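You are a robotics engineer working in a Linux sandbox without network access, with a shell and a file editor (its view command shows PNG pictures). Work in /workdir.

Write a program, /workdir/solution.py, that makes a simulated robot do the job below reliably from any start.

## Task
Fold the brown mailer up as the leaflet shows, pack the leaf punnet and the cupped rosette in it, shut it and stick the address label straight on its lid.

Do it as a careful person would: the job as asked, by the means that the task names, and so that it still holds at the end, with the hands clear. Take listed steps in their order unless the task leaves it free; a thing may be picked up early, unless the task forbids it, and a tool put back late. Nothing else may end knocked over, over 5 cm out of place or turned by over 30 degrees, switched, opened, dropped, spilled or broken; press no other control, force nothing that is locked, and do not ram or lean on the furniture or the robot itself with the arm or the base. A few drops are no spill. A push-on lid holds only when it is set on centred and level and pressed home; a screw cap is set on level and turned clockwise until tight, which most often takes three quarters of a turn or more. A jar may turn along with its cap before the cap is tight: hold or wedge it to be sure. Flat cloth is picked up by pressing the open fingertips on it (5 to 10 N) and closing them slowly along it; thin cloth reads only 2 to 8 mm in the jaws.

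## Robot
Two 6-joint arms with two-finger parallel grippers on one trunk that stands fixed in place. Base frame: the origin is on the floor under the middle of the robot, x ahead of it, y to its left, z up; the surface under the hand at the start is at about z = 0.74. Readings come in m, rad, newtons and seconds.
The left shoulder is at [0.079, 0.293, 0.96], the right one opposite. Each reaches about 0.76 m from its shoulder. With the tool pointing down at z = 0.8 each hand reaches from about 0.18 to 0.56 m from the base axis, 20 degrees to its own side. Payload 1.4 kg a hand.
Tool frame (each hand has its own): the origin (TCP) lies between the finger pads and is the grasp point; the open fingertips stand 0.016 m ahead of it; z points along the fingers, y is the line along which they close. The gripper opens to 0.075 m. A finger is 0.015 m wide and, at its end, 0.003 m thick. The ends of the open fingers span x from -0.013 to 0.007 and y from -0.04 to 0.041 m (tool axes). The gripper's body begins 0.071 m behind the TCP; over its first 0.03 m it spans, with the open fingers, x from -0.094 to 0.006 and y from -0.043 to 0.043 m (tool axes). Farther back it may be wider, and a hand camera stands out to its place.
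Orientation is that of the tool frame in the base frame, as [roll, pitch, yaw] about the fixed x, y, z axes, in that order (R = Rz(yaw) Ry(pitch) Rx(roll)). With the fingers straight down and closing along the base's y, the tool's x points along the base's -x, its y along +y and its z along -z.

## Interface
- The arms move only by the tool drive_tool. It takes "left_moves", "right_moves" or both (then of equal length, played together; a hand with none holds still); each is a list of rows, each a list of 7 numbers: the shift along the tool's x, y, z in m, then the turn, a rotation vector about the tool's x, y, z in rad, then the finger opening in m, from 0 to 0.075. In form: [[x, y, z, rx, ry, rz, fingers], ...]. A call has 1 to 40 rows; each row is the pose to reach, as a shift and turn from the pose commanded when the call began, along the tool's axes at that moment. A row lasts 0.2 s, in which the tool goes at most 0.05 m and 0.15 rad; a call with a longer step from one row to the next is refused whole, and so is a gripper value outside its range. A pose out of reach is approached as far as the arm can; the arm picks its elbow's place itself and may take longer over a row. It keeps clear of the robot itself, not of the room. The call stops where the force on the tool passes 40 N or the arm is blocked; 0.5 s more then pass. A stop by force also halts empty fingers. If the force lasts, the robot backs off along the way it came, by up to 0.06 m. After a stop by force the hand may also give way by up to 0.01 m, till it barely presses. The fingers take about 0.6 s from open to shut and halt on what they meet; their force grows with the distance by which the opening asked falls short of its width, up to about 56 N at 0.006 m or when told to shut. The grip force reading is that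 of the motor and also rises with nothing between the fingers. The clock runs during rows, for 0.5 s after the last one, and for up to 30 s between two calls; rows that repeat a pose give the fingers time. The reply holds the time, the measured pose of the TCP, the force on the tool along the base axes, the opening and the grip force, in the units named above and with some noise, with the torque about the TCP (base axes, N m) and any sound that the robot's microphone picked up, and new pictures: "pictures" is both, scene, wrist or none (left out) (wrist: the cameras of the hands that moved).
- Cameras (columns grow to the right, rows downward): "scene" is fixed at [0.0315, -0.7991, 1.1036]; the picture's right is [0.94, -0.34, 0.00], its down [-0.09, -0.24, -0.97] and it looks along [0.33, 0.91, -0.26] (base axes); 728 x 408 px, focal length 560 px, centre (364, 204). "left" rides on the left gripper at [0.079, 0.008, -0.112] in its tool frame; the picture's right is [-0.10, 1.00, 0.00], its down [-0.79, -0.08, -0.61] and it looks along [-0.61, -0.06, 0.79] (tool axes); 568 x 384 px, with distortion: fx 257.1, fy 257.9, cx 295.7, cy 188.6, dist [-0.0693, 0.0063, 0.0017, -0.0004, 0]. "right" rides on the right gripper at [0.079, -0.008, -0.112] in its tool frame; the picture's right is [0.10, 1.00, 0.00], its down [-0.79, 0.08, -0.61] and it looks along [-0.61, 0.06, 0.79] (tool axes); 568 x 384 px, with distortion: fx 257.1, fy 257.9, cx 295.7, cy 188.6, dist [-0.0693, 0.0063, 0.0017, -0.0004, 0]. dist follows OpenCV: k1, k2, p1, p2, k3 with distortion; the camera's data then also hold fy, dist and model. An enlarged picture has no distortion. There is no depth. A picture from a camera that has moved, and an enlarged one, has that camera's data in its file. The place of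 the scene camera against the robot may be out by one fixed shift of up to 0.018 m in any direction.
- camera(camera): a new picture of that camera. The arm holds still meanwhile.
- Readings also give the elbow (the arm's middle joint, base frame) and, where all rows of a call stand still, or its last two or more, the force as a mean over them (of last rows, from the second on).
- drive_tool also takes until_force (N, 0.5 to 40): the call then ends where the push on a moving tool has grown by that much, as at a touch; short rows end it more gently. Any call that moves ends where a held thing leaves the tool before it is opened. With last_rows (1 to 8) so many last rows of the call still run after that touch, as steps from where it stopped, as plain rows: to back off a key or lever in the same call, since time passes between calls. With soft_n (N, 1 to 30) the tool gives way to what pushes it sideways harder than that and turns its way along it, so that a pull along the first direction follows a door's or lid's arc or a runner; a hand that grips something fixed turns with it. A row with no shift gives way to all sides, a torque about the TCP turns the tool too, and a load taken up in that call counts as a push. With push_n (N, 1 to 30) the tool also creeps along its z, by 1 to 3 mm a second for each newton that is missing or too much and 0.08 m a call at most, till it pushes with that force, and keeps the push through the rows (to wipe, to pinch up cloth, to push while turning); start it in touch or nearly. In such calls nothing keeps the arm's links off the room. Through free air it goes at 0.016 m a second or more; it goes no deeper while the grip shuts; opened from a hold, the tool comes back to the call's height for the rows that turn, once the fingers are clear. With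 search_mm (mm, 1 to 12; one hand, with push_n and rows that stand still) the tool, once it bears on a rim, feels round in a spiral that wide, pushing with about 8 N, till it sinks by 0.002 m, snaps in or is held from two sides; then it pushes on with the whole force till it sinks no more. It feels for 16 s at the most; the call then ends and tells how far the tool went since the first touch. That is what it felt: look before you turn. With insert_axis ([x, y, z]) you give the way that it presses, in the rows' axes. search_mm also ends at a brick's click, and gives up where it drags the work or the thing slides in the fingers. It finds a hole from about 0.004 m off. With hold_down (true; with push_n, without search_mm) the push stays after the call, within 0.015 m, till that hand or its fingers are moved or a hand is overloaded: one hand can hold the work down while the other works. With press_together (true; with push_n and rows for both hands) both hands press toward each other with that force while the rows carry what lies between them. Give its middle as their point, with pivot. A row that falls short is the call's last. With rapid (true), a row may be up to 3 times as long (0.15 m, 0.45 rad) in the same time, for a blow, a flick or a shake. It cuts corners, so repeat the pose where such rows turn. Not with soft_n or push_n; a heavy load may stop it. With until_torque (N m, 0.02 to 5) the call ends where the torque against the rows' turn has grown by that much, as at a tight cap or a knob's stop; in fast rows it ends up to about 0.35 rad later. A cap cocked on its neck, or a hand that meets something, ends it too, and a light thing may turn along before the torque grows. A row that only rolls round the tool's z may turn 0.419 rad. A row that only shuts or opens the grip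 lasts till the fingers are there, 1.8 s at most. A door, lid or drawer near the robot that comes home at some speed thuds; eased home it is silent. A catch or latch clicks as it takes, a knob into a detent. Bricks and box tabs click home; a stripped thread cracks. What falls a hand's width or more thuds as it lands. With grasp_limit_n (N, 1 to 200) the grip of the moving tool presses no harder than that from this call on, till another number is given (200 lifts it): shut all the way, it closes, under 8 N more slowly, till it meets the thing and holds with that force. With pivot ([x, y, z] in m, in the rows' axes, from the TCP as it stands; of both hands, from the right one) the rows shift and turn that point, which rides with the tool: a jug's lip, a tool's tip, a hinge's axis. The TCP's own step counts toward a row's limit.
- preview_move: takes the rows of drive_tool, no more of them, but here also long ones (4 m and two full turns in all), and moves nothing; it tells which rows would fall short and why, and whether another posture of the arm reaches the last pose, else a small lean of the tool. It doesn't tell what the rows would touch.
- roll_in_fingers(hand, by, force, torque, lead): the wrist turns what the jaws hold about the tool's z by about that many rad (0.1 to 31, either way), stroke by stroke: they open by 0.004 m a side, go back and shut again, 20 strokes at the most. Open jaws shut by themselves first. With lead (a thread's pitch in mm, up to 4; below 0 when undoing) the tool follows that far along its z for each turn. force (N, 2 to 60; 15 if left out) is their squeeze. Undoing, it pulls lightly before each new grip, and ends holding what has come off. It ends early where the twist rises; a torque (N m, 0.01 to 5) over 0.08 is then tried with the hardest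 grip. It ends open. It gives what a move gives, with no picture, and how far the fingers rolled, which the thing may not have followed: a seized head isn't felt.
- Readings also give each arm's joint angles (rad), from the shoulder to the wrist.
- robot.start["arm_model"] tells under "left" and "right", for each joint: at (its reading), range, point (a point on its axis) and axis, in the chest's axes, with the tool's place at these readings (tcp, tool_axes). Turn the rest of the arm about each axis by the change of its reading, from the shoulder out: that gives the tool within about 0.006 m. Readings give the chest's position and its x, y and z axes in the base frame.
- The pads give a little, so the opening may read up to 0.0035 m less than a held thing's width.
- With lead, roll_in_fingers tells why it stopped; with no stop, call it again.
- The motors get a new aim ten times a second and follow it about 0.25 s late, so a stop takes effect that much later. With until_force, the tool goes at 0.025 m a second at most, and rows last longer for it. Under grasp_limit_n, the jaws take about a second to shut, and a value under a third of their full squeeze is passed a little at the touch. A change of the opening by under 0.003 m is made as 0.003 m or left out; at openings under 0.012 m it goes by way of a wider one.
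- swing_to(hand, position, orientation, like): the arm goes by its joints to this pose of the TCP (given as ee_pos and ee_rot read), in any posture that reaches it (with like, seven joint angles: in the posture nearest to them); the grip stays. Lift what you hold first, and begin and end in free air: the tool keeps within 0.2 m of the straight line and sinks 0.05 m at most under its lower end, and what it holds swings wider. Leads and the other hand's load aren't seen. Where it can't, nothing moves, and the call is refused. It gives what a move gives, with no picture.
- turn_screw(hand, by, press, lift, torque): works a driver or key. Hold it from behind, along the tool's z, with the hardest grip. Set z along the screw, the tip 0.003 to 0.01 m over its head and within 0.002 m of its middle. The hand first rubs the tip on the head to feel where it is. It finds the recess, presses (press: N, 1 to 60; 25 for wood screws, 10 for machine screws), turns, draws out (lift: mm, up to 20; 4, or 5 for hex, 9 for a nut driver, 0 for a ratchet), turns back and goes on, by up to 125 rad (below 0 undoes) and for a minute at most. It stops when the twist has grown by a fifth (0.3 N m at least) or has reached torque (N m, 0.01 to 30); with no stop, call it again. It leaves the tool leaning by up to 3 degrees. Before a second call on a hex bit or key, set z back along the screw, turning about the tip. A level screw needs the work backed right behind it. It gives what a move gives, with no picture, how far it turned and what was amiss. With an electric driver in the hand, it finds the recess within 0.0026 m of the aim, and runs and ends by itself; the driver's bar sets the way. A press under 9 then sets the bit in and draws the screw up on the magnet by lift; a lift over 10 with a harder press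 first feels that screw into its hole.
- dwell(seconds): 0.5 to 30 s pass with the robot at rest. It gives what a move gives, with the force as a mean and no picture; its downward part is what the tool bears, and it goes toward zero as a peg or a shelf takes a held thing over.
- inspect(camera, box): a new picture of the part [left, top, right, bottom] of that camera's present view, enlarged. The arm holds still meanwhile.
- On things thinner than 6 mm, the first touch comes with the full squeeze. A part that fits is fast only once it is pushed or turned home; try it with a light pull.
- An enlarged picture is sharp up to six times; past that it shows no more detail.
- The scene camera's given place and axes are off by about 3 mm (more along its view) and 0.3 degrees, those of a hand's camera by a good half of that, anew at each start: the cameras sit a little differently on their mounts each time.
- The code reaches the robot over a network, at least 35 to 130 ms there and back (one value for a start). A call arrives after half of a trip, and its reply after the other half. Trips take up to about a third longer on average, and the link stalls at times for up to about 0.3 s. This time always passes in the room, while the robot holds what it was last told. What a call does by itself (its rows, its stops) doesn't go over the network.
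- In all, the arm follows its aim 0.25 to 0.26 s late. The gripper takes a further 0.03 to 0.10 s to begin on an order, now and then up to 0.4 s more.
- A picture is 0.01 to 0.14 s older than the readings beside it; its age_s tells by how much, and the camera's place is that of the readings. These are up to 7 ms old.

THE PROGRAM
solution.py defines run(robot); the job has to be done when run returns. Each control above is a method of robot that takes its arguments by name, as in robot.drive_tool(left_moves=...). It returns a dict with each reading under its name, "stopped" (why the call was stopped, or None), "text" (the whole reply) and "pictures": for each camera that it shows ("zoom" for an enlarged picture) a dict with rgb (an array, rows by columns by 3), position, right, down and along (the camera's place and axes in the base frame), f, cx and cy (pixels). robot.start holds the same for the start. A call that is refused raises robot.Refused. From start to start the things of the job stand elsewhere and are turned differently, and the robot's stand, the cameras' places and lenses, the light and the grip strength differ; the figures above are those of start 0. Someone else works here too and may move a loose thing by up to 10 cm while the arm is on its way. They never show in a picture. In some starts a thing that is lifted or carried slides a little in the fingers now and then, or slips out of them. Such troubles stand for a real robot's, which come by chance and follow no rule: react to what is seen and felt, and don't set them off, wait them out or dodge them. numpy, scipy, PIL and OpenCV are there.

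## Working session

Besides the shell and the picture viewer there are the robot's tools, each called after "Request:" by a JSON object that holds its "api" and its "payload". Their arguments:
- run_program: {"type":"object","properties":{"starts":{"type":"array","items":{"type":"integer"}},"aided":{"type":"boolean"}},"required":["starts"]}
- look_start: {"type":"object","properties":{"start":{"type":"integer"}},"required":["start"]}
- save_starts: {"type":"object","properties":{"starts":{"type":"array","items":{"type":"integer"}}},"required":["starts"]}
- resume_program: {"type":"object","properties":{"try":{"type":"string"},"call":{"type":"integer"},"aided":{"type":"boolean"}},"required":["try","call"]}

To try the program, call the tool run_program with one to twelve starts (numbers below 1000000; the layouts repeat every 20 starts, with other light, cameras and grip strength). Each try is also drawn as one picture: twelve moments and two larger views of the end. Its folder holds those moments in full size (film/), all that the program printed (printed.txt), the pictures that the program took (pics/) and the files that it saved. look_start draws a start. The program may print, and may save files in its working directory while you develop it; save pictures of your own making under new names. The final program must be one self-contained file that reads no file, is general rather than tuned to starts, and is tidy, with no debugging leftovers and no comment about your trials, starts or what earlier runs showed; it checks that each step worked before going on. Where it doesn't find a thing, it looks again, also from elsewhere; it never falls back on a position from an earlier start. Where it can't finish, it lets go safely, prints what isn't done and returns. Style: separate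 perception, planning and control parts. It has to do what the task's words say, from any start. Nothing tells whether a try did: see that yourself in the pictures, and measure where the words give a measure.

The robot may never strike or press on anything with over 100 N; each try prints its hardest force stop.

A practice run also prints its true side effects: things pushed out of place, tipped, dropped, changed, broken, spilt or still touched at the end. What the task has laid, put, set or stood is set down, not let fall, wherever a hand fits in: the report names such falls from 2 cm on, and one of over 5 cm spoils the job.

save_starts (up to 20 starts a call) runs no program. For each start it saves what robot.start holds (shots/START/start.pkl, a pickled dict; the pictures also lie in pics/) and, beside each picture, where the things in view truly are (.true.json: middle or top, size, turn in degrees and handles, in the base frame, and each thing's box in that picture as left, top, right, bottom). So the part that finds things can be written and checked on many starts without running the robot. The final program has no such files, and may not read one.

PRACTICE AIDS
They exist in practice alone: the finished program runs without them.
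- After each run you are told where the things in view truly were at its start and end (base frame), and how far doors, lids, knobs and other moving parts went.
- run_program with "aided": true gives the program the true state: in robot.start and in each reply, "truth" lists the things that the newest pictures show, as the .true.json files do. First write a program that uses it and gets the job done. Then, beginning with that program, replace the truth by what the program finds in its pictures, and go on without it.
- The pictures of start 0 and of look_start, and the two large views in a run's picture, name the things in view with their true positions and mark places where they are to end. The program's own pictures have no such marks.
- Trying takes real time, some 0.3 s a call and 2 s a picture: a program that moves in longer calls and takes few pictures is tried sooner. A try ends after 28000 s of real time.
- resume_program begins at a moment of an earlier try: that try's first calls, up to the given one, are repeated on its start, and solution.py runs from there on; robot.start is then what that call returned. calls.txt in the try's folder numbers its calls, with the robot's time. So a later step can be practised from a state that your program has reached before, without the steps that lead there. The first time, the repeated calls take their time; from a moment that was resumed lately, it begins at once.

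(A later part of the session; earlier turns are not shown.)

```bash
cd /workdir; for s in 1 2 3; do echo "=== $s"; grep -v '^     #' runs/104_start$s/dev.txt | cut -c1-220; done; wc -l src/*.py dev/src/*.py 2>/dev/null
```

```text
=== 1
  #45 blank  (276 -96 -0 -84.9) offset [-6.04  0.85] -0.7° 18 1
  #52 look leaflet 0.35 r=0.45 (610 -43 -87)
  #54 look board 0.27 r=0.26 (398 258 -59) err -0.4 2.9 0.4°
  #56 look board 0.01 r=0.23 (399 259 120) err 1.2 3.3 179.4°
  #58 look board 0.27 r=0.23 (399 261 -61) err 1.2 5.7 -2.1°
  #60 look board 0.01 r=0.24 (399 259 120) err 0.7 3.2 178.8°
  #62 look board 0.27 r=0.25 (398 256 -59) err -0.3 0.8 -0.3°
  #64 look board 0.01 r=0.22 (400 260 120) err 1.6 4.4 179.2°
  #66 look board 0.27 r=0.19 (394 263 -60) err -4.5 8.1 -0.7°
  #68 look board 0.01 r=0.24 (399 258 120) err 0.4 2.7 178.9°
  #71 look board 0.27 r=0.30 (399 258 -60)
  #74 look board 0.01 r=0.24 (398 257 121) err 0.1 2.1 179.7°
  #76 look board 0.27 r=0.19 (610 -62 -56) err 212.2 -317.3 2.9°
  #79 look board 0.01 r=0.10 (619 -48 -2) err 221.1 -303.1 57.3°
  #81 look board 0.27 r=0.15 (359 -519 -59) err -39.5 -774.5 0.4°
  #83 look board 0.01 r=0.05 (373 -519 53) err -25.4 -774.0 112.4°
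  #85 look board 0.27 r=0.19 (637 -84 178) err 239.2 -339.5 -122.7°
  #87 look board 0.01 r=0.09 (631 -74 169) err 232.4 -329.1 -132.2°
  #89 look board 0.27 r=0.08 (476 -571 76) err 77.7 -825.9 135.5°
  #91 look board 0.01 r=0.06 (482 -557 70) err 83.5 -812.8 129.1°
  #94 look board 0.27 r=0.20 (630 249 -70)
  #96 look board 0.01 r=0.10 (649 237 94) err 250.5 -18.1 153.1°

#96 end real 152 t=267
=== 2
  #45 blank  (343 56 -0 -58.9) offset [-0.66 13.08] 2.4° 18 1
  #52 look leaflet 0.35 r=0.45 (708 77 -94)
  #54 look board 0.27 r=0.25 (382 336 89) err -1.0 4.4 0.8°
  #56 look board 0.01 r=0.23 (383 336 89) err 0.5 4.5 0.7°
  #58 look board 0.27 r=0.24 (378 336 89) err -4.6 4.1 1.4°
  #60 look board 0.01 r=0.23 (385 338 89) err 2.1 6.0 0.6°
  #62 look board 0.27 r=0.35 (380 335 90) err -2.9 2.6 2.0°
  #64 look board 0.01 r=0.23 (384 338 88) err 1.2 5.9 0.5°
  #66 look board 0.27 r=0.21 (386 332 90) err 2.9 0.2 2.2°
  #68 look board 0.01 r=0.26 (384 337 88) err 0.9 4.6 0.2°
  #70 look punnet 0.27 r=0.28 (434 333 90) err 1.2 1.4 2.1°
  #72 look punnet 0.01 r=0.43 (434 333 90) err 1.3 0.8 2.0°
  #74 look rosette 0.27 r=0.32 (334 334 -55) err 1.1 0.7 -143.3°
  #76 look rosette 0.01 r=0.53 (334 332 -99) err 1.6 -0.5 173.4°
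  #78 look label 0.27 r=0.27 (488 -248 -119) err 2.8 -3.2 1.7°
  #80 look label 0.01 r=0.46 (486 -248 -119) err 1.3 -3.0 2.2°
#80 scoop  t=198
  site (290 40 -80) 1.5
  site (290 20 -105) 2.4
  #81 right stroke on base cost 0.2 
  #90 track l3 s=0.48  (343 56 -0 -58.9) | 0.3 1.2 1.0 -0.0°   
  #90 left stroke on left wing cost 8.5 
  #116 track l4 s=0.46 B=33 T?-5 (343 57 -0 -58.8) | 0.1 -0.4 0.8 -0.1° B+3  
#116 sweep  t=320
  site (340 40 -85) 1.4
  site (340 40 -95) 1.6
  #140 track l5 s=0.51 B=30 (344 42 0 -80.6) | -0.5 0.4 -0.1 -0.1° B+4 L-4 T-4  
  #140 right stroke on back cost 4.3 
  #142 left stroke on front cost 9.4 
  #154 right stroke on right inner cost 0.1 
  #160 track l2 s=0.41 F=48 B=27 T?-4 lo?3 (344 43 0 -81.2) | 0.1 -1.1 0.7 0.2° F+4  
#160 set_back  t=462
  #160 left stroke on back cost 1.3 
  #187 track l4 s=0.44 F=48 B=89 L=8 lo?3 lbe?-15 rbe=-14 (344 43 0 -81.2) | -0.3 -0.9 -1.0 0.3°   
  spring back top 146 rest 88.0 share 0.641
#187 fold_sides  t=531
  site (365 -80 -90) 3.6
  site (353 40 -85) 6.4
#190 set_ear left back t=542
  site (365 -80 -90) 3.6
  #190 right stroke on base cost 0.7 
  #200 track l3 s=0.46 F=87 B=85 L=8 lbe?-15 rbe=-14 (322 45 0 -81.4) | 0.1 -1.5 -0.7 0.0° F-9 BAD 
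  #211 track l3 s=0.46 F=86 B=85 L=8 lo?3 lbe?-11 rbe=-14 (364 -66 1 -86.6) | -1.7 -3.0 -0.2 -0.4° F-6 B-3  
  #211 left stroke on left back ear cost 4.6 
  #222 track l2 s=0.43 F=86 B=89 L=6 lo?3 lbe?92 rbe=-14 (364 -68 0 -87.1) | 1.0 -3.1 -0.5 -0.2° F-5 L+4 B-4  
  spring left back ear top 151 rest 92.1 share 0.649
#222 set_ear left front t=642
  #222 left stroke on left front ear cost 14.3 {'front': 4}
  #234 track l4 s=0.44 F=86 B=89 L=6 lfe=103 lbe?92 rbe=-14 (365 -69 0 -86.6) | -0.1 -2.2 -0.3 -0.4° F-6 B-3 L+3  
  spring left front ear top 152 rest 102.2 share 0.713
#234 roll left t=686
  #235 left stroke on left inner cost 5.5 
  #240 left stroke on left inner cost 5.5 
  !! 247 None ["left hand out of reach, approached as far as the arm can: row 1 (row 1: the arm would meet the robot's body; short by 0.004 m and 0.017 rad)"]
  TROUBLE a move was stopped: None
  !! 251 None ["left hand out of reach, approached as far as the arm can: row 2 (row 2: the arm would meet the robot's body; short by 0.005 m and 0.0 rad)"]
  TROUBLE a move was stopped: None

#252 end real 935 t=724
=== 3
  #48 blank  (402 -34 -0 -115.5) offset [ 0.8  -3.01] -0.4° 18 1
  #55 look leaflet 0.35 r=0.49 (669 -202 -99)
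  #57 look board 0.27 r=0.27 (465 284 119) err -1.3 6.4 -1.5°
  #59 look board 0.01 r=0.27 (465 284 118) err -1.2 6.9 -1.8°
  #61 look punnet 0.27 r=0.18 (510 305 120) err 0.7 2.7 -0.4°
  #63 look punnet 0.01 r=0.39 (510 304 119) err 0.4 2.3 -0.6°
  #65 look rosette 0.27 r=0.36 (423 255 -104) err 0.7 2.6 136.0°
  #67 look rosette 0.01 r=0.57 (423 254 -70) err 1.0 1.6 170.1°
  #69 look label 0.27 r=0.32 (467 -358 -100) err 1.5 -1.1 0.0°
  #71 look label 0.01 r=0.39 (467 -358 -100) err 1.1 -1.2 -0.4°
#71 scoop  t=211
  site (290 -40 -75) 3.1
  site (290 -40 -100) 1.9
  #89 track r2 s=0.64  (300 -35 0 -105.0) | -0.5 -0.1 -0.8 0.1°   
  #90 left stroke on base cost 0.4 
  #96 track r2 s=0.62  (300 -35 0 -105.0) | 0.4 0.6 -0.3 -0.0°   
  #96 right stroke on right wing cost 7.7 
  #121 track r3 s=0.56 B=33 (299 -35 0 -104.9) | -0.0 -0.2 -0.5 0.1°   
#121 sweep  t=335
  site (340 -20 -85) 1.4
  site (340 -60 -95) 1.5
  #138 track l2 s=0.61 B=30 (332 -25 0 -91.0) | 0.2 0.2 -1.1 0.1°   
  #138 left stroke on back cost 4.6 
  #140 right stroke on front cost 7.2 
  #150 left stroke on left inner cost 0.1 
  #158 track r2 s=0.54 F=50 B=27 (333 -27 0 -90.4) | 0.4 -0.2 -0.8 0.1°   
#158 set_back  t=439
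  #158 right stroke on back cost 2.6 
  #183 track r3 s=0.48 F=50 B=88 lbe=-13 rbe?-14 (333 -26 0 -90.4) | 0.0 0.6 -0.5 0.0°   
  spring back top 146 rest 87.9 share 0.640
#183 fold_sides  t=496
  site (365 -120 -85) 3.7
  site (440 -20 -105) 31.9
#186 set_ear left back t=506
  site (365 -120 -85) 3.7
  #187 right stroke on base cost 0.9 
  !! 190 stopped in row 16 (right hand): the held thing left the tool; the commanded pose is now the measured one []
  #196 track l2 s=0.54 F=87 B=84 lbe?-13 rbe=-13 (311 -19 -0 -90.5) | -0.2 -0.2 -0.2 0.2° F-4  
  #205 track l2 s=0.51 F=88 B=84 lbe?-12 rbe=-13 (356 -113 -0 -83.9) | 0.2 0.7 -0.1 0.5°   
  #205 left stroke on left back ear cost 7.8 
  !! 212 stopped in row 7 (left hand): the held thing left the tool; the commanded pose is now the measured one []
  #220 track l2 s=0.49 F=88 B=88 lbe?95 rbe=-13 (357 -115 -0 -84.1) | 1.3 0.3 -0.2 0.3°   
  spring left back ear top 151 rest 94.7 share 0.667
#220 set_ear left front t=608
  #220 left stroke on left front ear cost 7.5 
  #230 track l3 s=0.50 F=88 B=88 lfe=93 lbe=95 rbe=-13 (358 -116 -0 -84.6) | 0.8 0.6 -0.3 0.4°   
  spring left front ear top 148 rest 92.6 share 0.664
#230 roll left t=648
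  #231 left stroke on left inner cost 4.8 
  #236 left stroke on left inner cost 4.8 
  !! 245 stopped in row 2 (left hand): the held thing left the tool; the commanded pose is now the measured one []
  #247 left stroke on base cost 0.6 
  #260 track l5 s=0.41 F=89 B=85 lo?72 lt=70 li=63 lfe=89 lbe?95 rbe=-13 (358 -126 1 -85.2) | 1.8 -1.3 -1.6 0.6° F-3 lfe+3 li+42 lt+11 BAD 
#260 set_ear right back t=718
  site (378 -0 -95) 2.5
  #263 left stroke on base cost 2.2 
  #273 track r3 s=0.44 F=50 B=83 lo=42 lt=53 li=63 lfe=84 lbe=89 rbe?-13 (375 -125 -0 -79.0) | 0.8 -0.1 0.7 0.2° lfe+9 li+42 lo+47 lt+27 lbe+5 BAD 
  #286 track r5 s=0.06 F=22 B=93 lo=38 lt=56 li=68 lfe=53 lbe=89 rbe=-13 (306 -31 18 -134.2) tilt u-0 v-20 | -56.4 15.0 -25.1 33.0° lfe+40 F+34 lo+51 li+38 lt+25 lbe+5 B-3 rbe-7 BAD the mailer is not where it was expecte
  TROUBLE the mailer is not where it was expected
  #303 track r5 s=0.09 F=37 B=91 L=13 T=3 lo=40 lt=50 li=61 lfe=74 lbe=89 rbe=-13 (339 14 0 -77.4) tilt u-3 v-4 | 84.6 60.6 -9.5 -13.7° T-3 L-12 B-7 li+44 lbe+5 rbe+22 lt+31 lfe+19 lo+49 F+13 BAD the mailer is not where 
  TROUBLE the mailer is not where it was expected

#303 end real 1006 t=840
   184 src/a_geom.py
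   120 src/b_body.py
    91 src/b_box.py
    39 src/b_scene.py
    90 src/c_cam.py
   197 src/d_flat.py
    95 src/d_things.py
   188 src/d_track.py
    59 src/e_plan.py
   217 src/e_stroke.py
   247 src/f_ctl.py
   206 src/g_folds.py
    33 src/h_goods.py
   138 src/i_lid.py
    47 src/j_label.py
   154 src/k_hands.py
   177 src/l_eye.py
   412 src/m_job.py
  2694 total
```

```bash
cd /workdir/src; cat m_job.py
```

```text
# ======================================================================
# The job
# ======================================================================

def usual_site(x, yaw=-90):
    return level_pose(x, 0, TABLE_TOP + CARD / 2, yaw * DEG)


def side_parts(side):
    return [f"{side} {part}" for part in ("outer", "top", "inner")]


class Job:
    """The steps in their order. Each is repeated, from what the pictures then show, till it has worked."""

    def __init__(self, robot):
        self.rig, self.scene, self.spring = Rig(robot), Scene(), Spring()
        self.hands = Hands(self.rig, self.scene)
        self.eye = Eye(self.hands)
        self.holds = {}

    @property
    def mailer(self):
        return self.scene.mailer

    def stages(self):
        return {"finding the things": self.eye.survey, "raising the walls": self.raise_walls,
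                "folding the sides": self.fold_sides, "packing": self.pack, "folding the wings": self.fold_wings,
                "shutting the lid": self.shut, "sticking the label on": self.label}

    def achieve(self, name, least, step, tries=4):
        """Repeat a step till the crease rests at that angle or more."""
        self.repeat(f"the {name} fold", lambda: self.mailer.degrees(name) >= least, step, family(name), tries)

    def repeat(self, what, done, step, creases=(), tries=4):
        for _ in range(tries):
            if done():
                return
            try:
                step()
            except Trouble as trouble:
                print(f"{what}: {trouble}; looking again")
                self.recover(creases)
        if not done():
            raise Trouble(f"{what} did not work")

    def recover(self, creases):
        """Clear the hands off the mailer and measure it afresh."""
        self.clear()
        self.eye.track(nearest_hand(self.mailer.pose), dict.fromkeys(creases, 35), 0.04)

    def clear(self):
        for hand in sorted(HANDS, key=self.holds.__contains__):
            if self.rig[hand].tip()[2] < 0.99 or hand in self.holds:
                self.release(hand)
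        for hand in HANDS:
            self.hands.park(hand)

    def release(self, hand):
        self.holds.pop(hand, None)
        self.hands.let_go(hand)

    def release_all(self):
        for hand in list(self.holds):
            self.release(hand)

    # ------------------------------------------------------------------ holding the mailer, and moving it

    def team(self, hand, hold, *works, without=()):
        """The other hand's hold, which keeps out of the way of this hand's strokes, and those strokes."""
        strokes = [self.hands.plan(hand, keys, NO_ARM, without) for keys in works]
        staying = max(hold[::-1], key=lambda key: np.linalg.norm(key.push))
        staying.later_cost = staying.cost(self.hands.judge(OTHER[hand], np.vstack([stroke.swept() for stroke in strokes]), without))
        return [self.hands.plan(OTHER[hand], hold, NO_ARM, without), *strokes]

    def hold(self, stroke, panel, **options):
        self.release_all()
        self.hands.make_way(stroke)
        self.hands.follow(stroke, **options)
        self.holds[stroke.hand] = panel

    def site_for(self, strokes, usual):
        return choose_site(self.mailer, strokes, usual, {hand: self.hands.judge(hand, NO_ARM) for hand in HANDS})

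    def drag_for(self, plan, usual):
        """Drag the open blank to where the planned strokes are easy; tell which hand should work."""
        def cost(site, hand):
            crowded = crowding(self.mailer, (site @ inv(self.mailer.site()))[None], self.hands.judge(hand).things)[0]
            return sum(stroke.cost for stroke in plan(self.mailer.placed(site), hand)) + crowded

        sites = {hand: self.site_for(plan(self.mailer.placed(usual), hand, without=EVERYTHING), usual)[0] for hand in HANDS}
        best, worker = min((cost(site, hand), hand) for hand, site in sites.items())
        for bother in (3, 8, 30, 60):
            here, hand = min((cost(self.mailer.site(), hand), hand) for hand in HANDS)
            if here < min(best + bother, 100):
                return hand
            self.hands.drag(sites[worker])
            self.hands.park(OTHER[worker])
            self.eye.track(worker, {}, 0.024)
        raise Trouble("the blank could not be brought to where there is room")

    def bring(self, hand, site, swept=NO_ARM):
        """Take the mailer to the site by its front wall and hold it down there, clear of the other arm's way."""
        other = OTHER[hand]
        if self.holds.get(hand) != "front":
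            self.release_all()
            keys = take_front(self.mailer, hand)
            keys[-1].later_cost = take_front(self.mailer.placed(site).folded(front=90), hand)[-1].cost(self.hands.judge(hand, swept))
            self.hold(self.hands.plan(hand, keys, NO_ARM), "front")
            low = self.rig[hand].goal
            self.hands.lift(hand, 0.015)
            self.hands.move(hand, low)
            self.eye.track(other, {"front": 6, "back": 4}, 0.02)
        self.hands.park(other)
        self.hands.press(hand, 0)
        self.hands.carry(hand, "front", self.mailer.placed(site @ inv(self.mailer.site()) @ self.mailer.pose))
        self.hands.press(hand, 20)
        self.eye.track(other, {"front": 4, "back": 4, other + " back ear": 10}, 0.02)
        if abs(apply(inv(self.mailer.poses()["front"]), self.rig[hand].tip())[2]) > 0.008:
            raise Trouble("the front wall is not between the fingers")

    def overfold(self, hand, name, rest, keys_for, spreads):
        """Fold a crease so far that it should spring back to `rest`, and learn from where it does."""
        top = self.spring.top_for(name, rest)
        self.hands.do(hand, keys_for(top))
        self.scene.mailer = self.mailer.folded(**{name: rest})
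        self.eye.track(hand, {name: 15} | spreads)
        self.spring.note(name, top, self.mailer.degrees(name))

    # ------------------------------------------------------------------ the front and back walls

    def raise_walls(self):
        self.achieve("back", 8, self.scoop)
        self.achieve("back", 20, self.lift_back)
        self.achieve("front", 35, self.sweep)
        self.achieve("back", 84, self.set_back)

    def plan_scoop(self, mailer, hand, **options):
        return self.team(hand, hold_down(mailer, "base", -25 * SIDE[hand], -12, 75), scoop_back(mailer, hand), **options)

    def plan_sweep(self, mailer, hand, **options):
        return self.team(hand, rock(mailer, OTHER[hand]), sweep_front(mailer, hand), **options)

    def plan_set_back(self, mailer, hand, **options):
        hold = hold_down(mailer, OTHER[hand] + " inner", -175 * SIDE[hand], 0, 60)
        return self.team(hand, hold, push_back(mailer, hand, self.spring.top_for("back", 92)), **options)

    def scoop(self):
        self.release_all()
        hand = self.drag_for(self.plan_scoop, usual_site(0.29))
        self.hold(self.plan_scoop(self.mailer, hand)[0], "base")
        self.eye.track(hand, {}, 0.008)
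        self.hands.do(hand, scoop_back(self.mailer, hand))
        self.eye.track(hand, {"back": 12, "lid": 8, hand + " wing": 15})

    def lift_back(self):
        hand = self.hold_flat()
        self.hands.do(hand, push_back(self.mailer, hand, 65))
        self.eye.track(hand, {"back": 12, "lid": 8, hand + " wing": 8})

    def sweep(self):
        def plan(mailer, hand, **options):
            return self.plan_sweep(mailer, hand, **options) + self.plan_set_back(mailer.folded(front=50), hand, **options)

        self.release_all()
        hand = self.drag_for(plan, usual_site(0.345))
        before = self.mailer
        try:
            self.hold(self.plan_sweep(before, hand)[0], "back")
            self.hands.do(hand, sweep_front(before, hand))
        finally:
            self.scene.mailer = self.mailer.folded(front=50)
            self.hold(self.plan_set_back(before.folded(front=50), hand)[0], "inner")
        self.eye.track(hand, {"front": 25, "back": 12, "lid": 5})

    def hold_flat(self):
        """Have one hand press the blank down by a side flap; tell the other hand."""
        for holder, panel in self.holds.items():
            if panel == "inner" and self.plan_set_back(self.mailer, OTHER[holder])[1].cost < 50:
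                return OTHER[holder]
        self.release_all()
        hand = self.drag_for(self.plan_set_back, usual_site(0.31))
        self.hold(self.plan_set_back(self.mailer, hand)[0], "inner")
        return hand

    def set_back(self):
        hand = self.hold_flat()
        self.overfold(hand, "back", 92, partial(push_back, self.mailer, hand), dict.fromkeys(family("back")[1:], 10) | {"front": 5})

    # ------------------------------------------------------------------ the sides

    def fold_sides(self):
        self.release_all()
        for side in sorted(HANDS, key=lambda side: self.plan_side(side)[2]):
            for wall in ("back", "front"):
                self.achieve(f"{side} {wall} ear", 86, partial(self.set_ear, side, wall))
            self.repeat(f"the {side} wall", lambda: self.side_stands(side), partial(self.roll, side), side_parts(side))

    def side_stands(self, side):
        outer, top, inner = map(self.mailer.degrees, side_parts(side))
        return outer > 80 and top + inner > 165

    def plan_side(self, side):
        """The site at which to fold a side, the room that the working arm then needs, and the cost."""
        usual = usual_site(0.39, -90 - 7 * SIDE[side])
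        mailer, ears = self.mailer.placed(usual).folded(front=90), {f"{side} {wall} ear": 92 for wall in ("back", "front")}
        works = [fold_ear(mailer, side, wall, 148) for wall in ("back", "front")] + [roll_side(mailer.folded(**ears), side)]
        strokes = self.team(side, take_front(mailer, OTHER[side])[-1:], *works, without=EVERYTHING)
        site, cost = self.site_for(strokes, usual)
        return site, np.vstack([stroke.swept(site @ inv(usual)) for stroke in strokes[1:]]), cost

    def hold_for_side(self, side):
        if self.holds.get(OTHER[side]) != "front":
            self.bring(OTHER[side], *self.plan_side(side)[:2])

    def set_ear(self, side, wall):
        self.hold_for_side(side)
        self.overfold(side, f"{side} {wall} ear", 93, partial(fold_ear, self.mailer, side, wall), {"back": 5})

    def roll(self, side):
        """Tip the mailer to get a finger under the side, roll that in, squeeze it and push its tabs home."""
        self.hold_for_side(side)
        hands, arm, holder = self.hands, self.rig[side], OTHER[side]
        mailer, low = self.mailer, self.rig[holder].goal
        stroke = hands.plan(side, roll_side(mailer, side))
        hands.lift(holder, 0.021)
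        self.scene.mailer = mailer.folded(**{side + " outer": 7})
        hands.follow(stroke, parts=slice(1))
        hands.move(holder, low)
        hands.press(holder, 20)
        hands.follow(stroke, approach=False, parts=slice(1, None))
        self.rig.grip(side, 0, rows=8, grasp_limit_n=8)
        hands.move(side, shift(-0.01 * Z) @ arm.goal, speed=0.015, push=-14 * Z)
        hands.press(side, 0)
        self.rig.grip(side, 0.013, grasp_limit_n=200)
        self.rig.grip(side, 0.03)
        self.scene.mailer = mailer.folded(**dict.fromkeys(side_parts(side), 90))
        hands.do(side, press_ridge(self.mailer, side, 18), onward=True)
        self.eye.track(side, dict.fromkeys(side_parts(side), 12) | {"back": 5})

    # ------------------------------------------------------------------ the goods

    def plan_finish(self):
        """The site at which to pack, shut and label the box."""
        usual, plan = usual_site(0.4), partial(self.hands.plan, other_arm=NO_ARM, without=EVERYTHING)
        box = self.mailer.placed(usual)
        winged = box.folded(**{side + " wing": 92 for side in HANDS})
        label = self.scene.places["label"]
        _, held, _ = choose_label_grip(label, [box.placed(usual_site(0.39, yaw)) for yaw in (-100, -90, -80)],
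                                       self.hands.judge(nearest_hand(label), NO_ARM, ["label", "feeder"]))
        strokes = [*(plan(nearest_hand(self.scene.places[name]), set_in(box, good, inv(good.grip))) for name, good in GOODS.items()),
                   *(stroke for side in HANDS for stroke in self.team(side, take_lid(box, OTHER[side]), fold_wing(box, side, 148), without=EVERYTHING)),
                   *self.plan_flap(winged.folded(lid=50, tuck=20), without=EVERYTHING),
                   *[plan(nearest_hand(label), lay_label(winged.folded(lid=90, tuck=90), held))] * 2]
        return self.site_for(strokes, usual)[0]

    def pack(self):
        self.bring(next(iter(self.holds), "left"), self.plan_finish())
        self.clear()
        for name in GOODS:
            self.repeat(f"packing the {name}", lambda: name not in self.scene.places, partial(self.put_in, name))

    def put_in(self, name):
        good, hands = GOODS[name], self.hands
        hand = self.eye.find(name)
        arm = self.rig[hand]
        self.eye.track(hand, {})
        grasps = self.scene.places[name] @ good.turns @ good.grip
        grasp = grasps[hands.judge(hand, without=["board", name]).cost(grasps, OPEN, {}).argmin()]
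        hands.go(hand, shift(0.045 * Z) @ grasp, OPEN)
        hands.move(hand, grasp)
        self.rig.settle(hand)
        self.rig.grip(hand, 0, rows=10, grasp_limit_n=good.squeeze)
        width = arm.width
        if abs(width - good.size[1]) > 0.008:
            raise Trouble(f"the {name} is not in the jaws")
        hands.move(hand, shift(0.06 * Z) @ grasp, carrying=True)
        del self.scene.places[name]
        before, above, near, down = (key.poses()[0] for key in set_in(self.mailer, good, inv(good.grip)))
        hands.go(hand, before, settle=False)
        for T, speed in ((above, 0.04), (near, 0.03)):
            hands.move(hand, T, speed=speed, carrying=True)
            self.rig.settle(hand)
        hands.move(hand, down, speed=0.015, carrying=True)
        self.rig.grip(hand, width + 0.006)
        hands.move(hand, above, before)
        self.rig.grip(hand, OPEN, grasp_limit_n=200)

    # ------------------------------------------------------------------ the lid

    def fold_wings(self):
        self.eye.track("left", {"lid": 5})
        for side in ("right", "left"):
            self.achieve(side + " wing", 86, partial(self.set_wing, side))

    def hold_lid(self, hand):
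        if self.holds.get(hand) != "lid":
            other = OTHER[hand]
            self.hold(self.team(other, take_lid(self.mailer, hand), fold_wing(self.mailer, other, 148))[0], "lid", parts=slice(-1))
            self.eye.track(other, {"lid": 5})

    def set_wing(self, side):
        self.hold_lid(OTHER[side])
        self.overfold(side, side + " wing", 93, partial(fold_wing, self.mailer, side), {"lid": 5})

    def shut(self):
        self.repeat("shutting the lid", lambda: self.mailer.degrees("lid") >= 87, self.advance_lid, ["lid", "tuck"], 9)
        self.clear()

    def advance_lid(self):
        lid, tuck = self.mailer.degrees("lid"), self.mailer.degrees("tuck")
        if tuck < 8 or lid < 30:
            self.bend_flap()
        elif tuck < 58:
            self.fold_flap()
        elif lid < 68:
            self.tuck_flap()
        else:
            self.release_all()
            self.hands.do("left", press_lid(self.mailer, 15))
            self.eye.track("left", {"lid": 6})

    def bend_flap(self):
        self.hold_lid("right")
        self.hands.park("left")
        self.hands.carry("right", "lid", self.mailer.folded(lid=LID_TILT), down=4)
        self.eye.track("left", {"lid": 6, "tuck": 5})
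        keys = lower_lid(self.mailer, "left")
        self.hands.do("left", keys[:3])
        self.release("right")
        self.hands.park("right")
        self.hands.do("left", keys[3:] + bend_tuck(self.mailer, "left"), onward=True)
        self.eye.track("left", {"lid": 12, "tuck": 14})

    def plan_flap(self, mailer, **options):
        return self.team("left", back_box(mailer.folded(lid=36, tuck=110), "right"), fold_tuck(mailer, "left"),
                         tuck_in(mailer.folded(lid=44, tuck=72), "left"), **options)

    def back_up(self):
        if self.holds.get("right") != "back":
            mailer = self.mailer
            self.hold(self.plan_flap(mailer)[0], "back")
            self.scene.mailer = mailer

    def fold_flap(self):
        self.back_up()
        self.hands.do("left", fold_tuck(self.mailer, "left"), braced=True)
        self.eye.track("left", {"lid": 10, "tuck": 20})

    def tuck_flap(self):
        self.back_up()
        self.hands.do("left", tuck_in(self.mailer, "left"), braced=True)
        self.hands.move("right", shift(0.02 * self.mailer.pose[:3, 1]) @ self.rig["right"].goal, push=np.zeros(3))
        self.hands.do("left", shut_lid(self.mailer, "left", 12), onward=True)
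        self.release("right")
        self.hands.park("right")
        self.eye.track("left", {"lid": 20, "tuck": 12}, 0.028)

    # ------------------------------------------------------------------ the label

    def label(self):
        self.repeat("the label", lambda: "label" not in self.scene.places, self.stick_label)

    def stick_label(self):
        hand = self.eye.find("label")
        held = self.peel(hand)
        self.lay(hand, held)
        self.scene.places["feeder"] = self.scene.places.pop("label")
        self.clear()

    def peel(self, hand):
        """Pinch the label's free end and peel it off its feeder; tell how it lies in the hand."""
        label, hands = self.scene.places["label"], self.hands
        grip, held, cost = choose_label_grip(label, [self.mailer], hands.judge(hand, NO_ARM, ["label", "feeder"]))
        if cost > 100:
            raise Trouble("the label cannot be brought to the lid")
        hands.go(hand, grip @ shift(-0.05 * Z), 0.04)
        for T in (grip @ shift(-0.02 * Z), grip):
            hands.move(hand, T)
            self.rig.settle(hand)
        self.rig.grip(hand, 0, rows=6)
        ways = np.array([(0, 3, 15), (0, 12, 30), (0, 25, 50), (0, 25, 100)]) * MM
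        hands.move(hand, *shift(ways @ label[:3, :3].T) @ grip, speed=0.03)
        return held

    def lay(self, hand, held):
        """Roll the label on, pin it with the other hand, slide the finger out from under it and dab it down."""
        hands, other, mailer = self.hands, OTHER[hand], self.mailer
        hands.do(hand, lay_label(mailer, held))
        pin = dab(mailer, 0, 22, 6)
        hands.do(other, [Key(mailer, "base", (15, 25, 100)), *pin[:4]])
        T = self.rig[hand].goal
        opened = [T @ shift(np.sign(T[2, 1]) * width / 2 * Y) for width in (0.004, 0.008, 0.012, 0.012, 0.012)]
        hands.play({hand: opened}, {hand: [0.004, 0.008, 0.012]})
        ways = np.array([(0, -35, 4), (30 * SIDE[hand], -40, 20), (120 * SIDE[hand], -40, 60)]) * MM
        hands.move(hand, *shift(ways @ mailer.pose[:3, :3].T) @ opened[-1], speed=0.025)
        hands.park(hand)
        hands.do(other, pin[4:] + [key for v in (8, -6, -18, -30, 31) for key in dab(mailer, 0, v, 6)], onward=True)


def run(robot):
    job = Job(robot)
    stages = job.stages()
    try:
        for name, stage in list(stages.items()):
            stage()
            del stages[name]
    except (Trouble, robot.Refused) as trouble:
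        print(f"Giving up: {trouble}. Not done: {', '.join(stages)}.")
        job.clear()
```

```bash
cd /workdir/src; cat f_ctl.py k_hands.py
```

```text
# ======================================================================
# Control
# ======================================================================

OPEN = 0.075
STIFFNESS = np.array([80.0, 80.0, 80.0, 10.0, 10.0, 10.0])
FRICTION = np.array([0.38, 0.18, 0.39, 0.78, 0.78, 0.75]) * DEG
FRICTION_PER_TORQUE = np.array([0.0, 0.14, 0.12, 0.0, 0.0, 0.0]) * DEG
HABIT_SPREAD = np.r_[np.full(6, 0.25), np.full(6, 0.03), 0.07]


class Arm:
    """What is known of one arm, and the commands that make up for its friction."""

    def __init__(self, hand, reply):
        self.hand = hand
        self.calibration = Calibration(hand)
        self.commanded = read_pose(reply, hand)
        self.joints = inverse(hand, self.commanded)
        self.aim = self.joints.copy()
        self.sense = np.zeros(6)
        self.bias = np.zeros(6)
        self.push = np.zeros(3)
        self.habits, self.habit_slopes, self.lessons = np.zeros(13), np.zeros((6, 13)), []
        self.opening = self.width = reply[hand + "_grip_width"]
        self.goal = self.tool()

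    def tool(self):
        """The true pose of the TCP."""
        return self.calibration.tool(self.joints, self.sense, self.load(self.joints, self.push))

    def load(self, q, push):
        """The torque that bends each joint."""
        return gravity_torque(self.hand, q) - push @ jacobian(self.hand, q)[:3]

    def tip(self):
        return apply(self.tool(), TIP)

    def balls(self):
        return arm_balls(self.hand, inverse(self.hand, self.tool()), self.width)

    def recalibrate(self, calibration):
        self.calibration = calibration
        self.goal = calibration.tool(self.aim, 0)

    def lag(self):
        """How far the fingertips have stayed from where they were sent."""
        return self.tip() - apply(self.goal, TIP)

    def margin(self, T):
        """How far the joints' readings would be from their limits at a pose."""
        q = self.calibration.joints(T)
        return joint_margin(q - self.calibration.error(q, 0))

    def command_for(self, T, push):
        """The pose to command next so that the TCP truly goes to T and the fingertips push with that force."""
        q0 = self.calibration.joints(T)
        if joint_margin(q0) < -0.15:
            raise Trouble(f"the {self.hand} arm cannot reach that pose")
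        aim = q0 - self.calibration.error(q0, 0)
        self.sense = np.clip(self.sense + (aim - self.aim) / 0.0015, -1, 1)
        self.aim, self.goal, self.push = aim, T, np.asarray(push, float)
        friction = FRICTION + FRICTION_PER_TORQUE * np.abs(self.load(q0, self.push))
        droop = gravity_torque(self.hand, q0) / STIFFNESS
        self.habit_slopes = np.c_[np.diag(self.sense * friction), np.diag(-droop), -droop] * HABIT_SPREAD
        q = aim + self.sense * (friction + self.calibration.values[6:12]) + self.habit_slopes @ self.habits + self.bias
        q += self.push @ jacobian(self.hand, q0)[:3] * (1 / STIFFNESS + self.calibration.sag)
        return forward(self.hand, np.clip(q, JOINT_LOW + 0.004, JOINT_HIGH - 0.004))

    def shortfall(self):
        """By how much each joint's reading falls short of its aim."""
        return self.aim + self.sense * self.calibration.values[6:12] - self.joints

    def learn(self):
        """At rest in free air: refit how much more friction and droop this arm has than is usual."""
        needed = self.shortfall() + self.habit_slopes @ self.habits + self.bias
        if np.abs(self.shortfall()).max() < 2.5 * DEG:
            self.lessons.append(np.c_[self.habit_slopes, needed] / (0.25 * DEG))
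            rows = np.vstack(self.lessons)
            self.habits = np.linalg.solve(rows[:, :-1].T @ rows[:, :-1] + np.eye(13), rows[:, :-1].T @ rows[:, -1])

    def trim(self, gain=1.0, limit=np.inf):
        """Lean the commands on by what the joints fell short."""
        short = self.shortfall()
        short[np.abs(short) < 0.0012] = 0
        back = (short * self.sense < 0) | (np.abs(self.sense) < 1)
        self.sense = np.where(back & (short != 0), np.sign(short), self.sense)
        self.bias = np.clip(self.bias + gain * np.where(back, 0, short), -limit, limit)

    def start_afresh(self):
        """Take the measured pose as the commanded one, as the robot does after a stop."""
        self.commanded, self.aim = forward(self.hand, self.joints), self.joints.copy()
        self.sense, self.bias, self.push = np.zeros(6), np.zeros(6), np.zeros(3)
        self.goal = self.tool()

    def update(self, reply):
        self.joints = inverse(self.hand, read_pose(reply, self.hand))
        self.width = reply[self.hand + "_grip_width"]
        self.force = np.array(reply[self.hand + "_contact_force"])


class Rig:
    """Moves the hands along true poses and takes pictures with true camera poses."""

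    def __init__(self, robot):
        self.robot = robot
        self.arms = {h: Arm(h, robot.start) for h in HANDS}
        self.reply = robot.start
        self.lenses = {name: Picture(data) for name, data in robot.start["pictures"].items()}
        self.mounts = {hand: inv(read_pose(robot.start, hand)) @ self.lenses[hand].pose for hand in HANDS}
        self.clicks = 0

    def __getitem__(self, hand):
        return self.arms[hand]

    def play(self, tracks, openings=None, pushes=None, carrying=False, **options):
        """Run one true pose a row for each hand in `tracks`; shorter tracks wait at their end."""
        count = max(len(track) for track in tracks.values())
        commands = {}
        for hand, track in tracks.items():
            arm = self.arms[hand]
            widths = (openings or {}).get(hand, arm.opening)
            widths = list(np.atleast_1d(widths))
            forces = list(np.atleast_2d((pushes or {}).get(hand, arm.push)))
            rows = zip(*((list(items) + [items[-1]] * count)[:count] for items in (track, forces, widths)))
            commands[hand] = [(arm.command_for(T, F), float(np.clip(w, 0, OPEN))) for T, F, w in rows]
        return self._drive(commands, carrying, options)

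    def _drive(self, commands, carrying, options):
        while any(commands.values()):
            commands, moves = self._within_row_limits(commands), {}
            for hand, rows in commands.items():
                arm = self.arms[hand]
                back = inv(arm.commanded)
                moves[hand + "_moves"] = [[*map(float, untwist(back @ T)), w] for T, w in rows[:40]]
                arm.commanded, arm.opening = rows[:40][-1]
            self._take(self.robot.drive_tool(**moves, **options))
            text, done = self.reply["text"], 40
            let_go = re.search(r"stopped in row (\d+).*left the tool", text)
            if let_go and not carrying:
                count = len(next(iter(commands.values())))
                done = min(int(let_go[1]), count - 1)
                for hand, arm in self.arms.items():
                    commands.setdefault(hand, [(arm.commanded, arm.opening)] * count)
                    arm.commanded = read_pose(self.reply, hand)
            elif self.reply["stopped"] or "short" in text:
                for hand in HANDS:
                    if self.reply["stopped"]:
                        self.arms[hand].start_afresh()
                    elif hand + " hand out of reach" in text:
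                        self._anchor(hand)
                return False
            commands = {hand: rows[done:] for hand, rows in commands.items()}
        return True

    def _anchor(self, hand):
        """After a row fell short the commanded pose is unknown: make it the measured one."""
        self.arms[hand].start_afresh()
        with contextlib.suppress(self.robot.Refused):
            self._take(self.robot.swing_to(hand=hand, position=self.reply[hand + "_ee_pos"], orientation=self.reply[hand + "_ee_rot"]))

    def _within_row_limits(self, commands):
        last = {h: self.arms[h].commanded for h in commands}
        split = {h: [] for h in commands}
        for rows in zip(*commands.values()):
            steps = [untwist(inv(last[h]) @ T) for h, (T, _) in zip(commands, rows)]
            parts = int(max(max(np.linalg.norm(s[:3]) / 0.047, np.linalg.norm(s[3:]) / 0.14) for s in steps)) + 1
            for h, (T, width) in zip(commands, rows):
                split[h] += [(blend(last[h], T, k / parts, np.zeros(3)), width) for k in range(1, parts + 1)]
                last[h] = T
        return split

    def _take(self, reply):
        self.reply = reply
        self.clicks += "heard: click" in reply["text"]
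        for arm in self.arms.values():
            arm.update(reply)

    def line(self, hand, poses, speed):
        """Rows that take the fingertips straight through the given poses, at `speed` in m/s."""
        rows, last = [], self.arms[hand].goal
        for T in poses:
            way = np.linalg.norm(apply(T, TIP) - apply(last, TIP))
            turn = np.linalg.norm(to_rotvec(last[:3, :3].T @ T[:3, :3]))
            count = int(max(way / (0.2 * speed), turn / min(0.11, 1.2 * speed))) + 1
            rows += [blend(last, T, k / count) for k in range(1, count + 1)]
            last = T
        return rows

    def swing(self, hand, poses):
        """Rows that go through the given poses evenly in the joints."""
        rows, last = [], inverse(hand, self.arms[hand].goal)
        for T in poses:
            q = inverse(hand, T)
            count = int(np.abs(q - last).max() / 0.08) + 1
            rows += [forward(hand, last + (q - last) * k / count) for k in range(1, count + 1)]
            last = q
        return rows

    def eased(self, hand, rows):
        """The same rows with a gentle end."""
        before = rows[-2] if len(rows) > 1 else self.arms[hand].goal
        return rows[:-1] + [blend(before, rows[-1], t) for t in (0.6, 0.9, 1.0, 1.0)]

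    def settle(self, hand, tolerance=0.0008, tries=4, limit=0.03):
        """Trim the commands till the fingertips are where they were sent."""
        arm = self.arms[hand]
        for _ in range(tries):
            if np.linalg.norm(arm.lag()) < tolerance:
                return True
            arm.trim(limit=limit)
            self.play({hand: [arm.goal] * 2})
        return np.linalg.norm(arm.lag()) < tolerance

    def grip(self, hand, opening, rows=4, **options):
        return self.play({hand: [self.arms[hand].goal] * rows}, {hand: opening}, **options)

    def dwell(self, seconds):
        self._take(self.robot.dwell(seconds=seconds))

    def look(self, camera, box=None):
        """A new picture, enlarged if a box is given, with the true pose of its camera."""
        if box is None:
            picture = Picture(self.robot.camera(camera=camera)["pictures"][camera])
        else:
            picture = Picture(self.robot.inspect(camera=camera, box=[int(b) for b in box])["pictures"]["zoom"])
        picture.hand = camera if camera in HANDS else None
        if picture.hand:
            arm = self.arms[camera]
            picture.joints, picture.sense, picture.load = arm.joints, arm.sense, arm.load(arm.joints, arm.push)
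            picture.mount = inv(forward(camera, arm.joints)) @ picture.pose
        picture.pose = self.camera(camera).pose
        picture.hide(self.body())
        return picture

    def body(self):
        """The balls that hide things from the cameras."""
        return np.vstack([ARM_FEET, *(np.vstack([arm.balls(), moved_balls(arm.tool(), RAIL_BALLS)])
                                      for arm in self.arms.values())])

    def camera(self, name):
        """A camera's lens, at the pose that it now has."""
        camera = copy.copy(self.lenses[name])
        if name in HANDS:
            camera.pose = self.arms[name].tool() @ self.arms[name].calibration.mount_error @ self.mounts[name]
        return camera


# ======================================================================
# Control: moves and strokes in the scene
# ======================================================================

NO_ARM = np.array([[0, 0, 0, 0.001]])


class Hands:
    """Plans moves that keep clear of the scene, and carries them out."""

    def __init__(self, rig, scene):
        self.rig, self.scene = rig, scene

    def judge(self, hand, other_arm=None, without=()):
        other_arm = self.rig[OTHER[hand]].balls() if other_arm is None else other_arm
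        return Judge(self.rig[hand], self.scene.things(without), other_arm)

    def room(self, hand, opening):
        blocks = {"table": TABLE} | TRUNK | self.scene.things() | self.scene.mailer.boxes()
        return Room(hand, blocks, self.rig[OTHER[hand]].balls(), opening)

    def go(self, hand, T, opening=None, settle=True, room=0.015):
        """Go to a pose through free air. The jaws shut before they leave, or open once they have room."""
        arm = self.rig[hand]
        opening = arm.opening if opening is None else opening
        if opening < arm.opening - 0.003:
            self.rig.grip(hand, opening, rows=3)
        space = self.room(hand, max(opening, arm.width))
        way = space.way(inverse(hand, arm.goal), inverse(hand, T), room)
        rows = self.rig.eased(hand, self.rig.swing(hand, [forward(hand, q) for q in way]))
        gaps = [min(space.gaps(inverse(hand, row)).min(), 0.008) for row in rows]
        if not self.rig.play({hand: rows}, {hand: [arm.opening] * np.argmax(gaps) + [opening]}, {hand: np.zeros(3)}):
            raise Trouble(f"the {hand} arm was stopped on its way")
        arm.learn()
        if settle:
            self.rig.settle(hand, 0.0015, 2)
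            arm.learn()
            arm.bias = np.zeros(6)

    def park(self, hand, opening=None):
        s = SIDE[hand]
        self.go(hand, tip_pose(rot_z(s * 0.5) @ DOWN, [0.31, -s * 0.37, 1.02]), opening, settle=False)

    def plan(self, hand, keys, other_arm=None, without=(), onward=False):
        """A stroke through the keys; `onward`, it starts as the hand now stands."""
        arm = self.rig[hand]
        if onward:
            mailer = self.scene.mailer
            here = Key(mailer, "base", apply(inv(mailer.pose) @ arm.goal, keys[0].tool) / MM, arm.push @ mailer.pose[:3, :3],
                       arm.opening / MM)
            here.tool, here.ways, here.reached = keys[0].tool, arm.goal[None, :3, :3], True
            keys = [here, *keys]
        return Stroke(self.judge(hand, other_arm, without), keys)

    def follow(self, stroke, approach=True, braced=False, parts=slice(None)):
        """Carry out a stroke; `braced`, the other hand pushes back as hard as this one does sideways."""
        hand, other = stroke.hand, OTHER[stroke.hand]
        if stroke.cost > 100:
            raise Trouble(f"the {hand} hand has no room for its next stroke")
        if approach:
            self.go(hand, stroke.rows[0][0], stroke.rows[0][1].opening)
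        for rows in stroke.parts()[parts]:
            poses, keys = zip(*rows)
            pushes, last = np.array([key.force() for key in keys]), keys[-1]
            self.play({hand: poses} | ({other: [self.rig[other].goal]} if braced else {}),
                      {hand: [key.opening for key in keys]}, {hand: pushes, other: pushes * [-1, -1, 0]})
            self.scene.mailer = last.mailer
            if last.settle:
                self.rig.settle(hand)
            if last.insist:
                self.insist(hand)
            if last.wait:
                self.rig.dwell(last.wait)

    def do(self, hand, keys, onward=False, **options):
        self.follow(self.plan(hand, keys, onward=onward), not onward, **options)

    def play(self, *rows, **options):
        if not self.rig.play(*rows, **options):
            raise Trouble("a move was stopped: " + str(self.rig.reply["stopped"]))

    def insist(self, hand):
        """Push harder, against the other hand, till the stroke has got where it was meant to."""
        arm, other = self.rig[hand], self.rig[OTHER[hand]]
        way = unit(arm.push * [1, 1, 0])
        for _ in range(6):
            short = (other.lag() - arm.lag()) @ way
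            if short < 0.006:
                return
            push = arm.push + way * min(1.5, 0.4 + 50 * short)
            self.play({h: [self.rig[h].goal] * 4 for h in HANDS}, None, {hand: push, other.hand: push * [-1, -1, 0]})

    def move(self, hand, *poses, speed=0.04, push=None, **options):
        """Take the fingertips straight through the poses."""
        rows = self.rig.eased(hand, self.rig.line(hand, poses, speed))
        self.play({hand: rows}, None, None if push is None else {hand: push}, **options)

    def press(self, hand, force):
        """Change gradually to a downward push of that force."""
        arm = self.rig[hand]
        self.play({hand: [arm.goal] * 5}, None, {hand: arm.push + np.outer([0.25, 0.5, 0.75, 1], -force * Z - arm.push)})

    def lift(self, hand, height):
        """Ease off and rise."""
        arm = self.rig[hand]
        rows = [arm.goal] * 3 + self.rig.line(hand, [shift(height * Z) @ arm.goal], 0.06)
        self.play({hand: rows}, None, {hand: np.outer([0.6, 0.3, 0], arm.push)})

    def let_go(self, hand):
        """Ease off, open the jaws and draw them back along the fingers."""
        arm = self.rig[hand]
        self.press(hand, 0)
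        self.rig.grip(hand, max(arm.opening, arm.width + 0.006, 0.027), grasp_limit_n=200)
        ends = [arm.goal @ shift(-back * Z) for back in (0.075, 0.05, 0.03)]
        self.move(hand, next((T for T in ends if arm.margin(T) > 0.03), shift(0.05 * Z) @ arm.goal), speed=0.06)

    def carry(self, hand, panel, goal, down=0):
        """Move with a held panel till the mailer is in the goal's state."""
        arm, start = self.rig[hand], self.scene.mailer
        grasp = inv(start.poses()[panel]) @ arm.goal
        self.move(hand, *(start.toward(goal, t).poses()[panel] @ grasp for t in np.arange(1, 9) / 8), speed=0.06, push=-down * Z)
        self.scene.mailer = goal

    def make_way(self, stroke):
        """Park the other hand if it is near the stroke."""
        other = OTHER[stroke.hand]
        if gap_between(stroke.swept(), self.rig[other].balls()) < 0.07:
            self.park(other)

    def drag(self, goal, force=13):
        """Press the blank with a fingertip of each hand and slide it to the goal."""
        start = self.scene.mailer.site()
        holds = drag_holds(self.scene.mailer, goal, {hand: self.judge(hand, NO_ARM) for hand in HANDS})
        above = {hand: shift(0.03 * Z) @ start @ holds[hand] for hand in HANDS}
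        if gap_between(arm_balls("left", inverse("left", above["left"]), 0), self.rig["right"].balls()) < 0.05:
            self.park("right")
        for hand in HANDS:
            self.go(hand, above[hand], 0.0)
        self.play({h: self.rig.eased(h, self.rig.line(h, [shift(1.5 * MM * Z) @ start @ holds[h]], 0.04)) for h in HANDS})
        self.play({h: [start @ holds[h]] * 3 for h in HANDS}, None, {h: np.outer([0.4, 0.8, 1], -force * Z) for h in HANDS})
        ways = {h: apply(goal @ holds[h], TIP) - apply(start @ holds[h], TIP) for h in HANDS}
        count = int(max(map(np.linalg.norm, ways.values())) / 0.008) + 3
        stages = [blend(start, goal, min(k / count, 1), np.zeros(3)) for k in range(1, count + 3)]
        self.play({h: [stage @ holds[h] for stage in stages] for h in HANDS}, None,
                  {h: force * (0.42 * ways[h] / (np.linalg.norm(ways[h]) + 0.002) - Z) for h in HANDS})
        for _ in range(2):
            self.play({h: [self.rig[h].goal] * 3 for h in HANDS}, None,
                      {h: self.rig[h].push - np.clip(100 * self.rig[h].lag(), -1.5, 1.5) * [1, 1, 0] for h in HANDS})
        self.scene.mailer = self.scene.mailer.placed(goal)
        ends = {h: shift(self.rig[h].lag() * [1, 1, 0]) @ self.rig[h].goal for h in HANDS}
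        self.play({h: [shift(z * MM * Z) @ ends[h] for z in (0, 0, 0, 4, 12, 30, 50, 60)] for h in HANDS}, None,
                  {h: np.outer([1, 0.5, 0], -force * Z) for h in HANDS})
```

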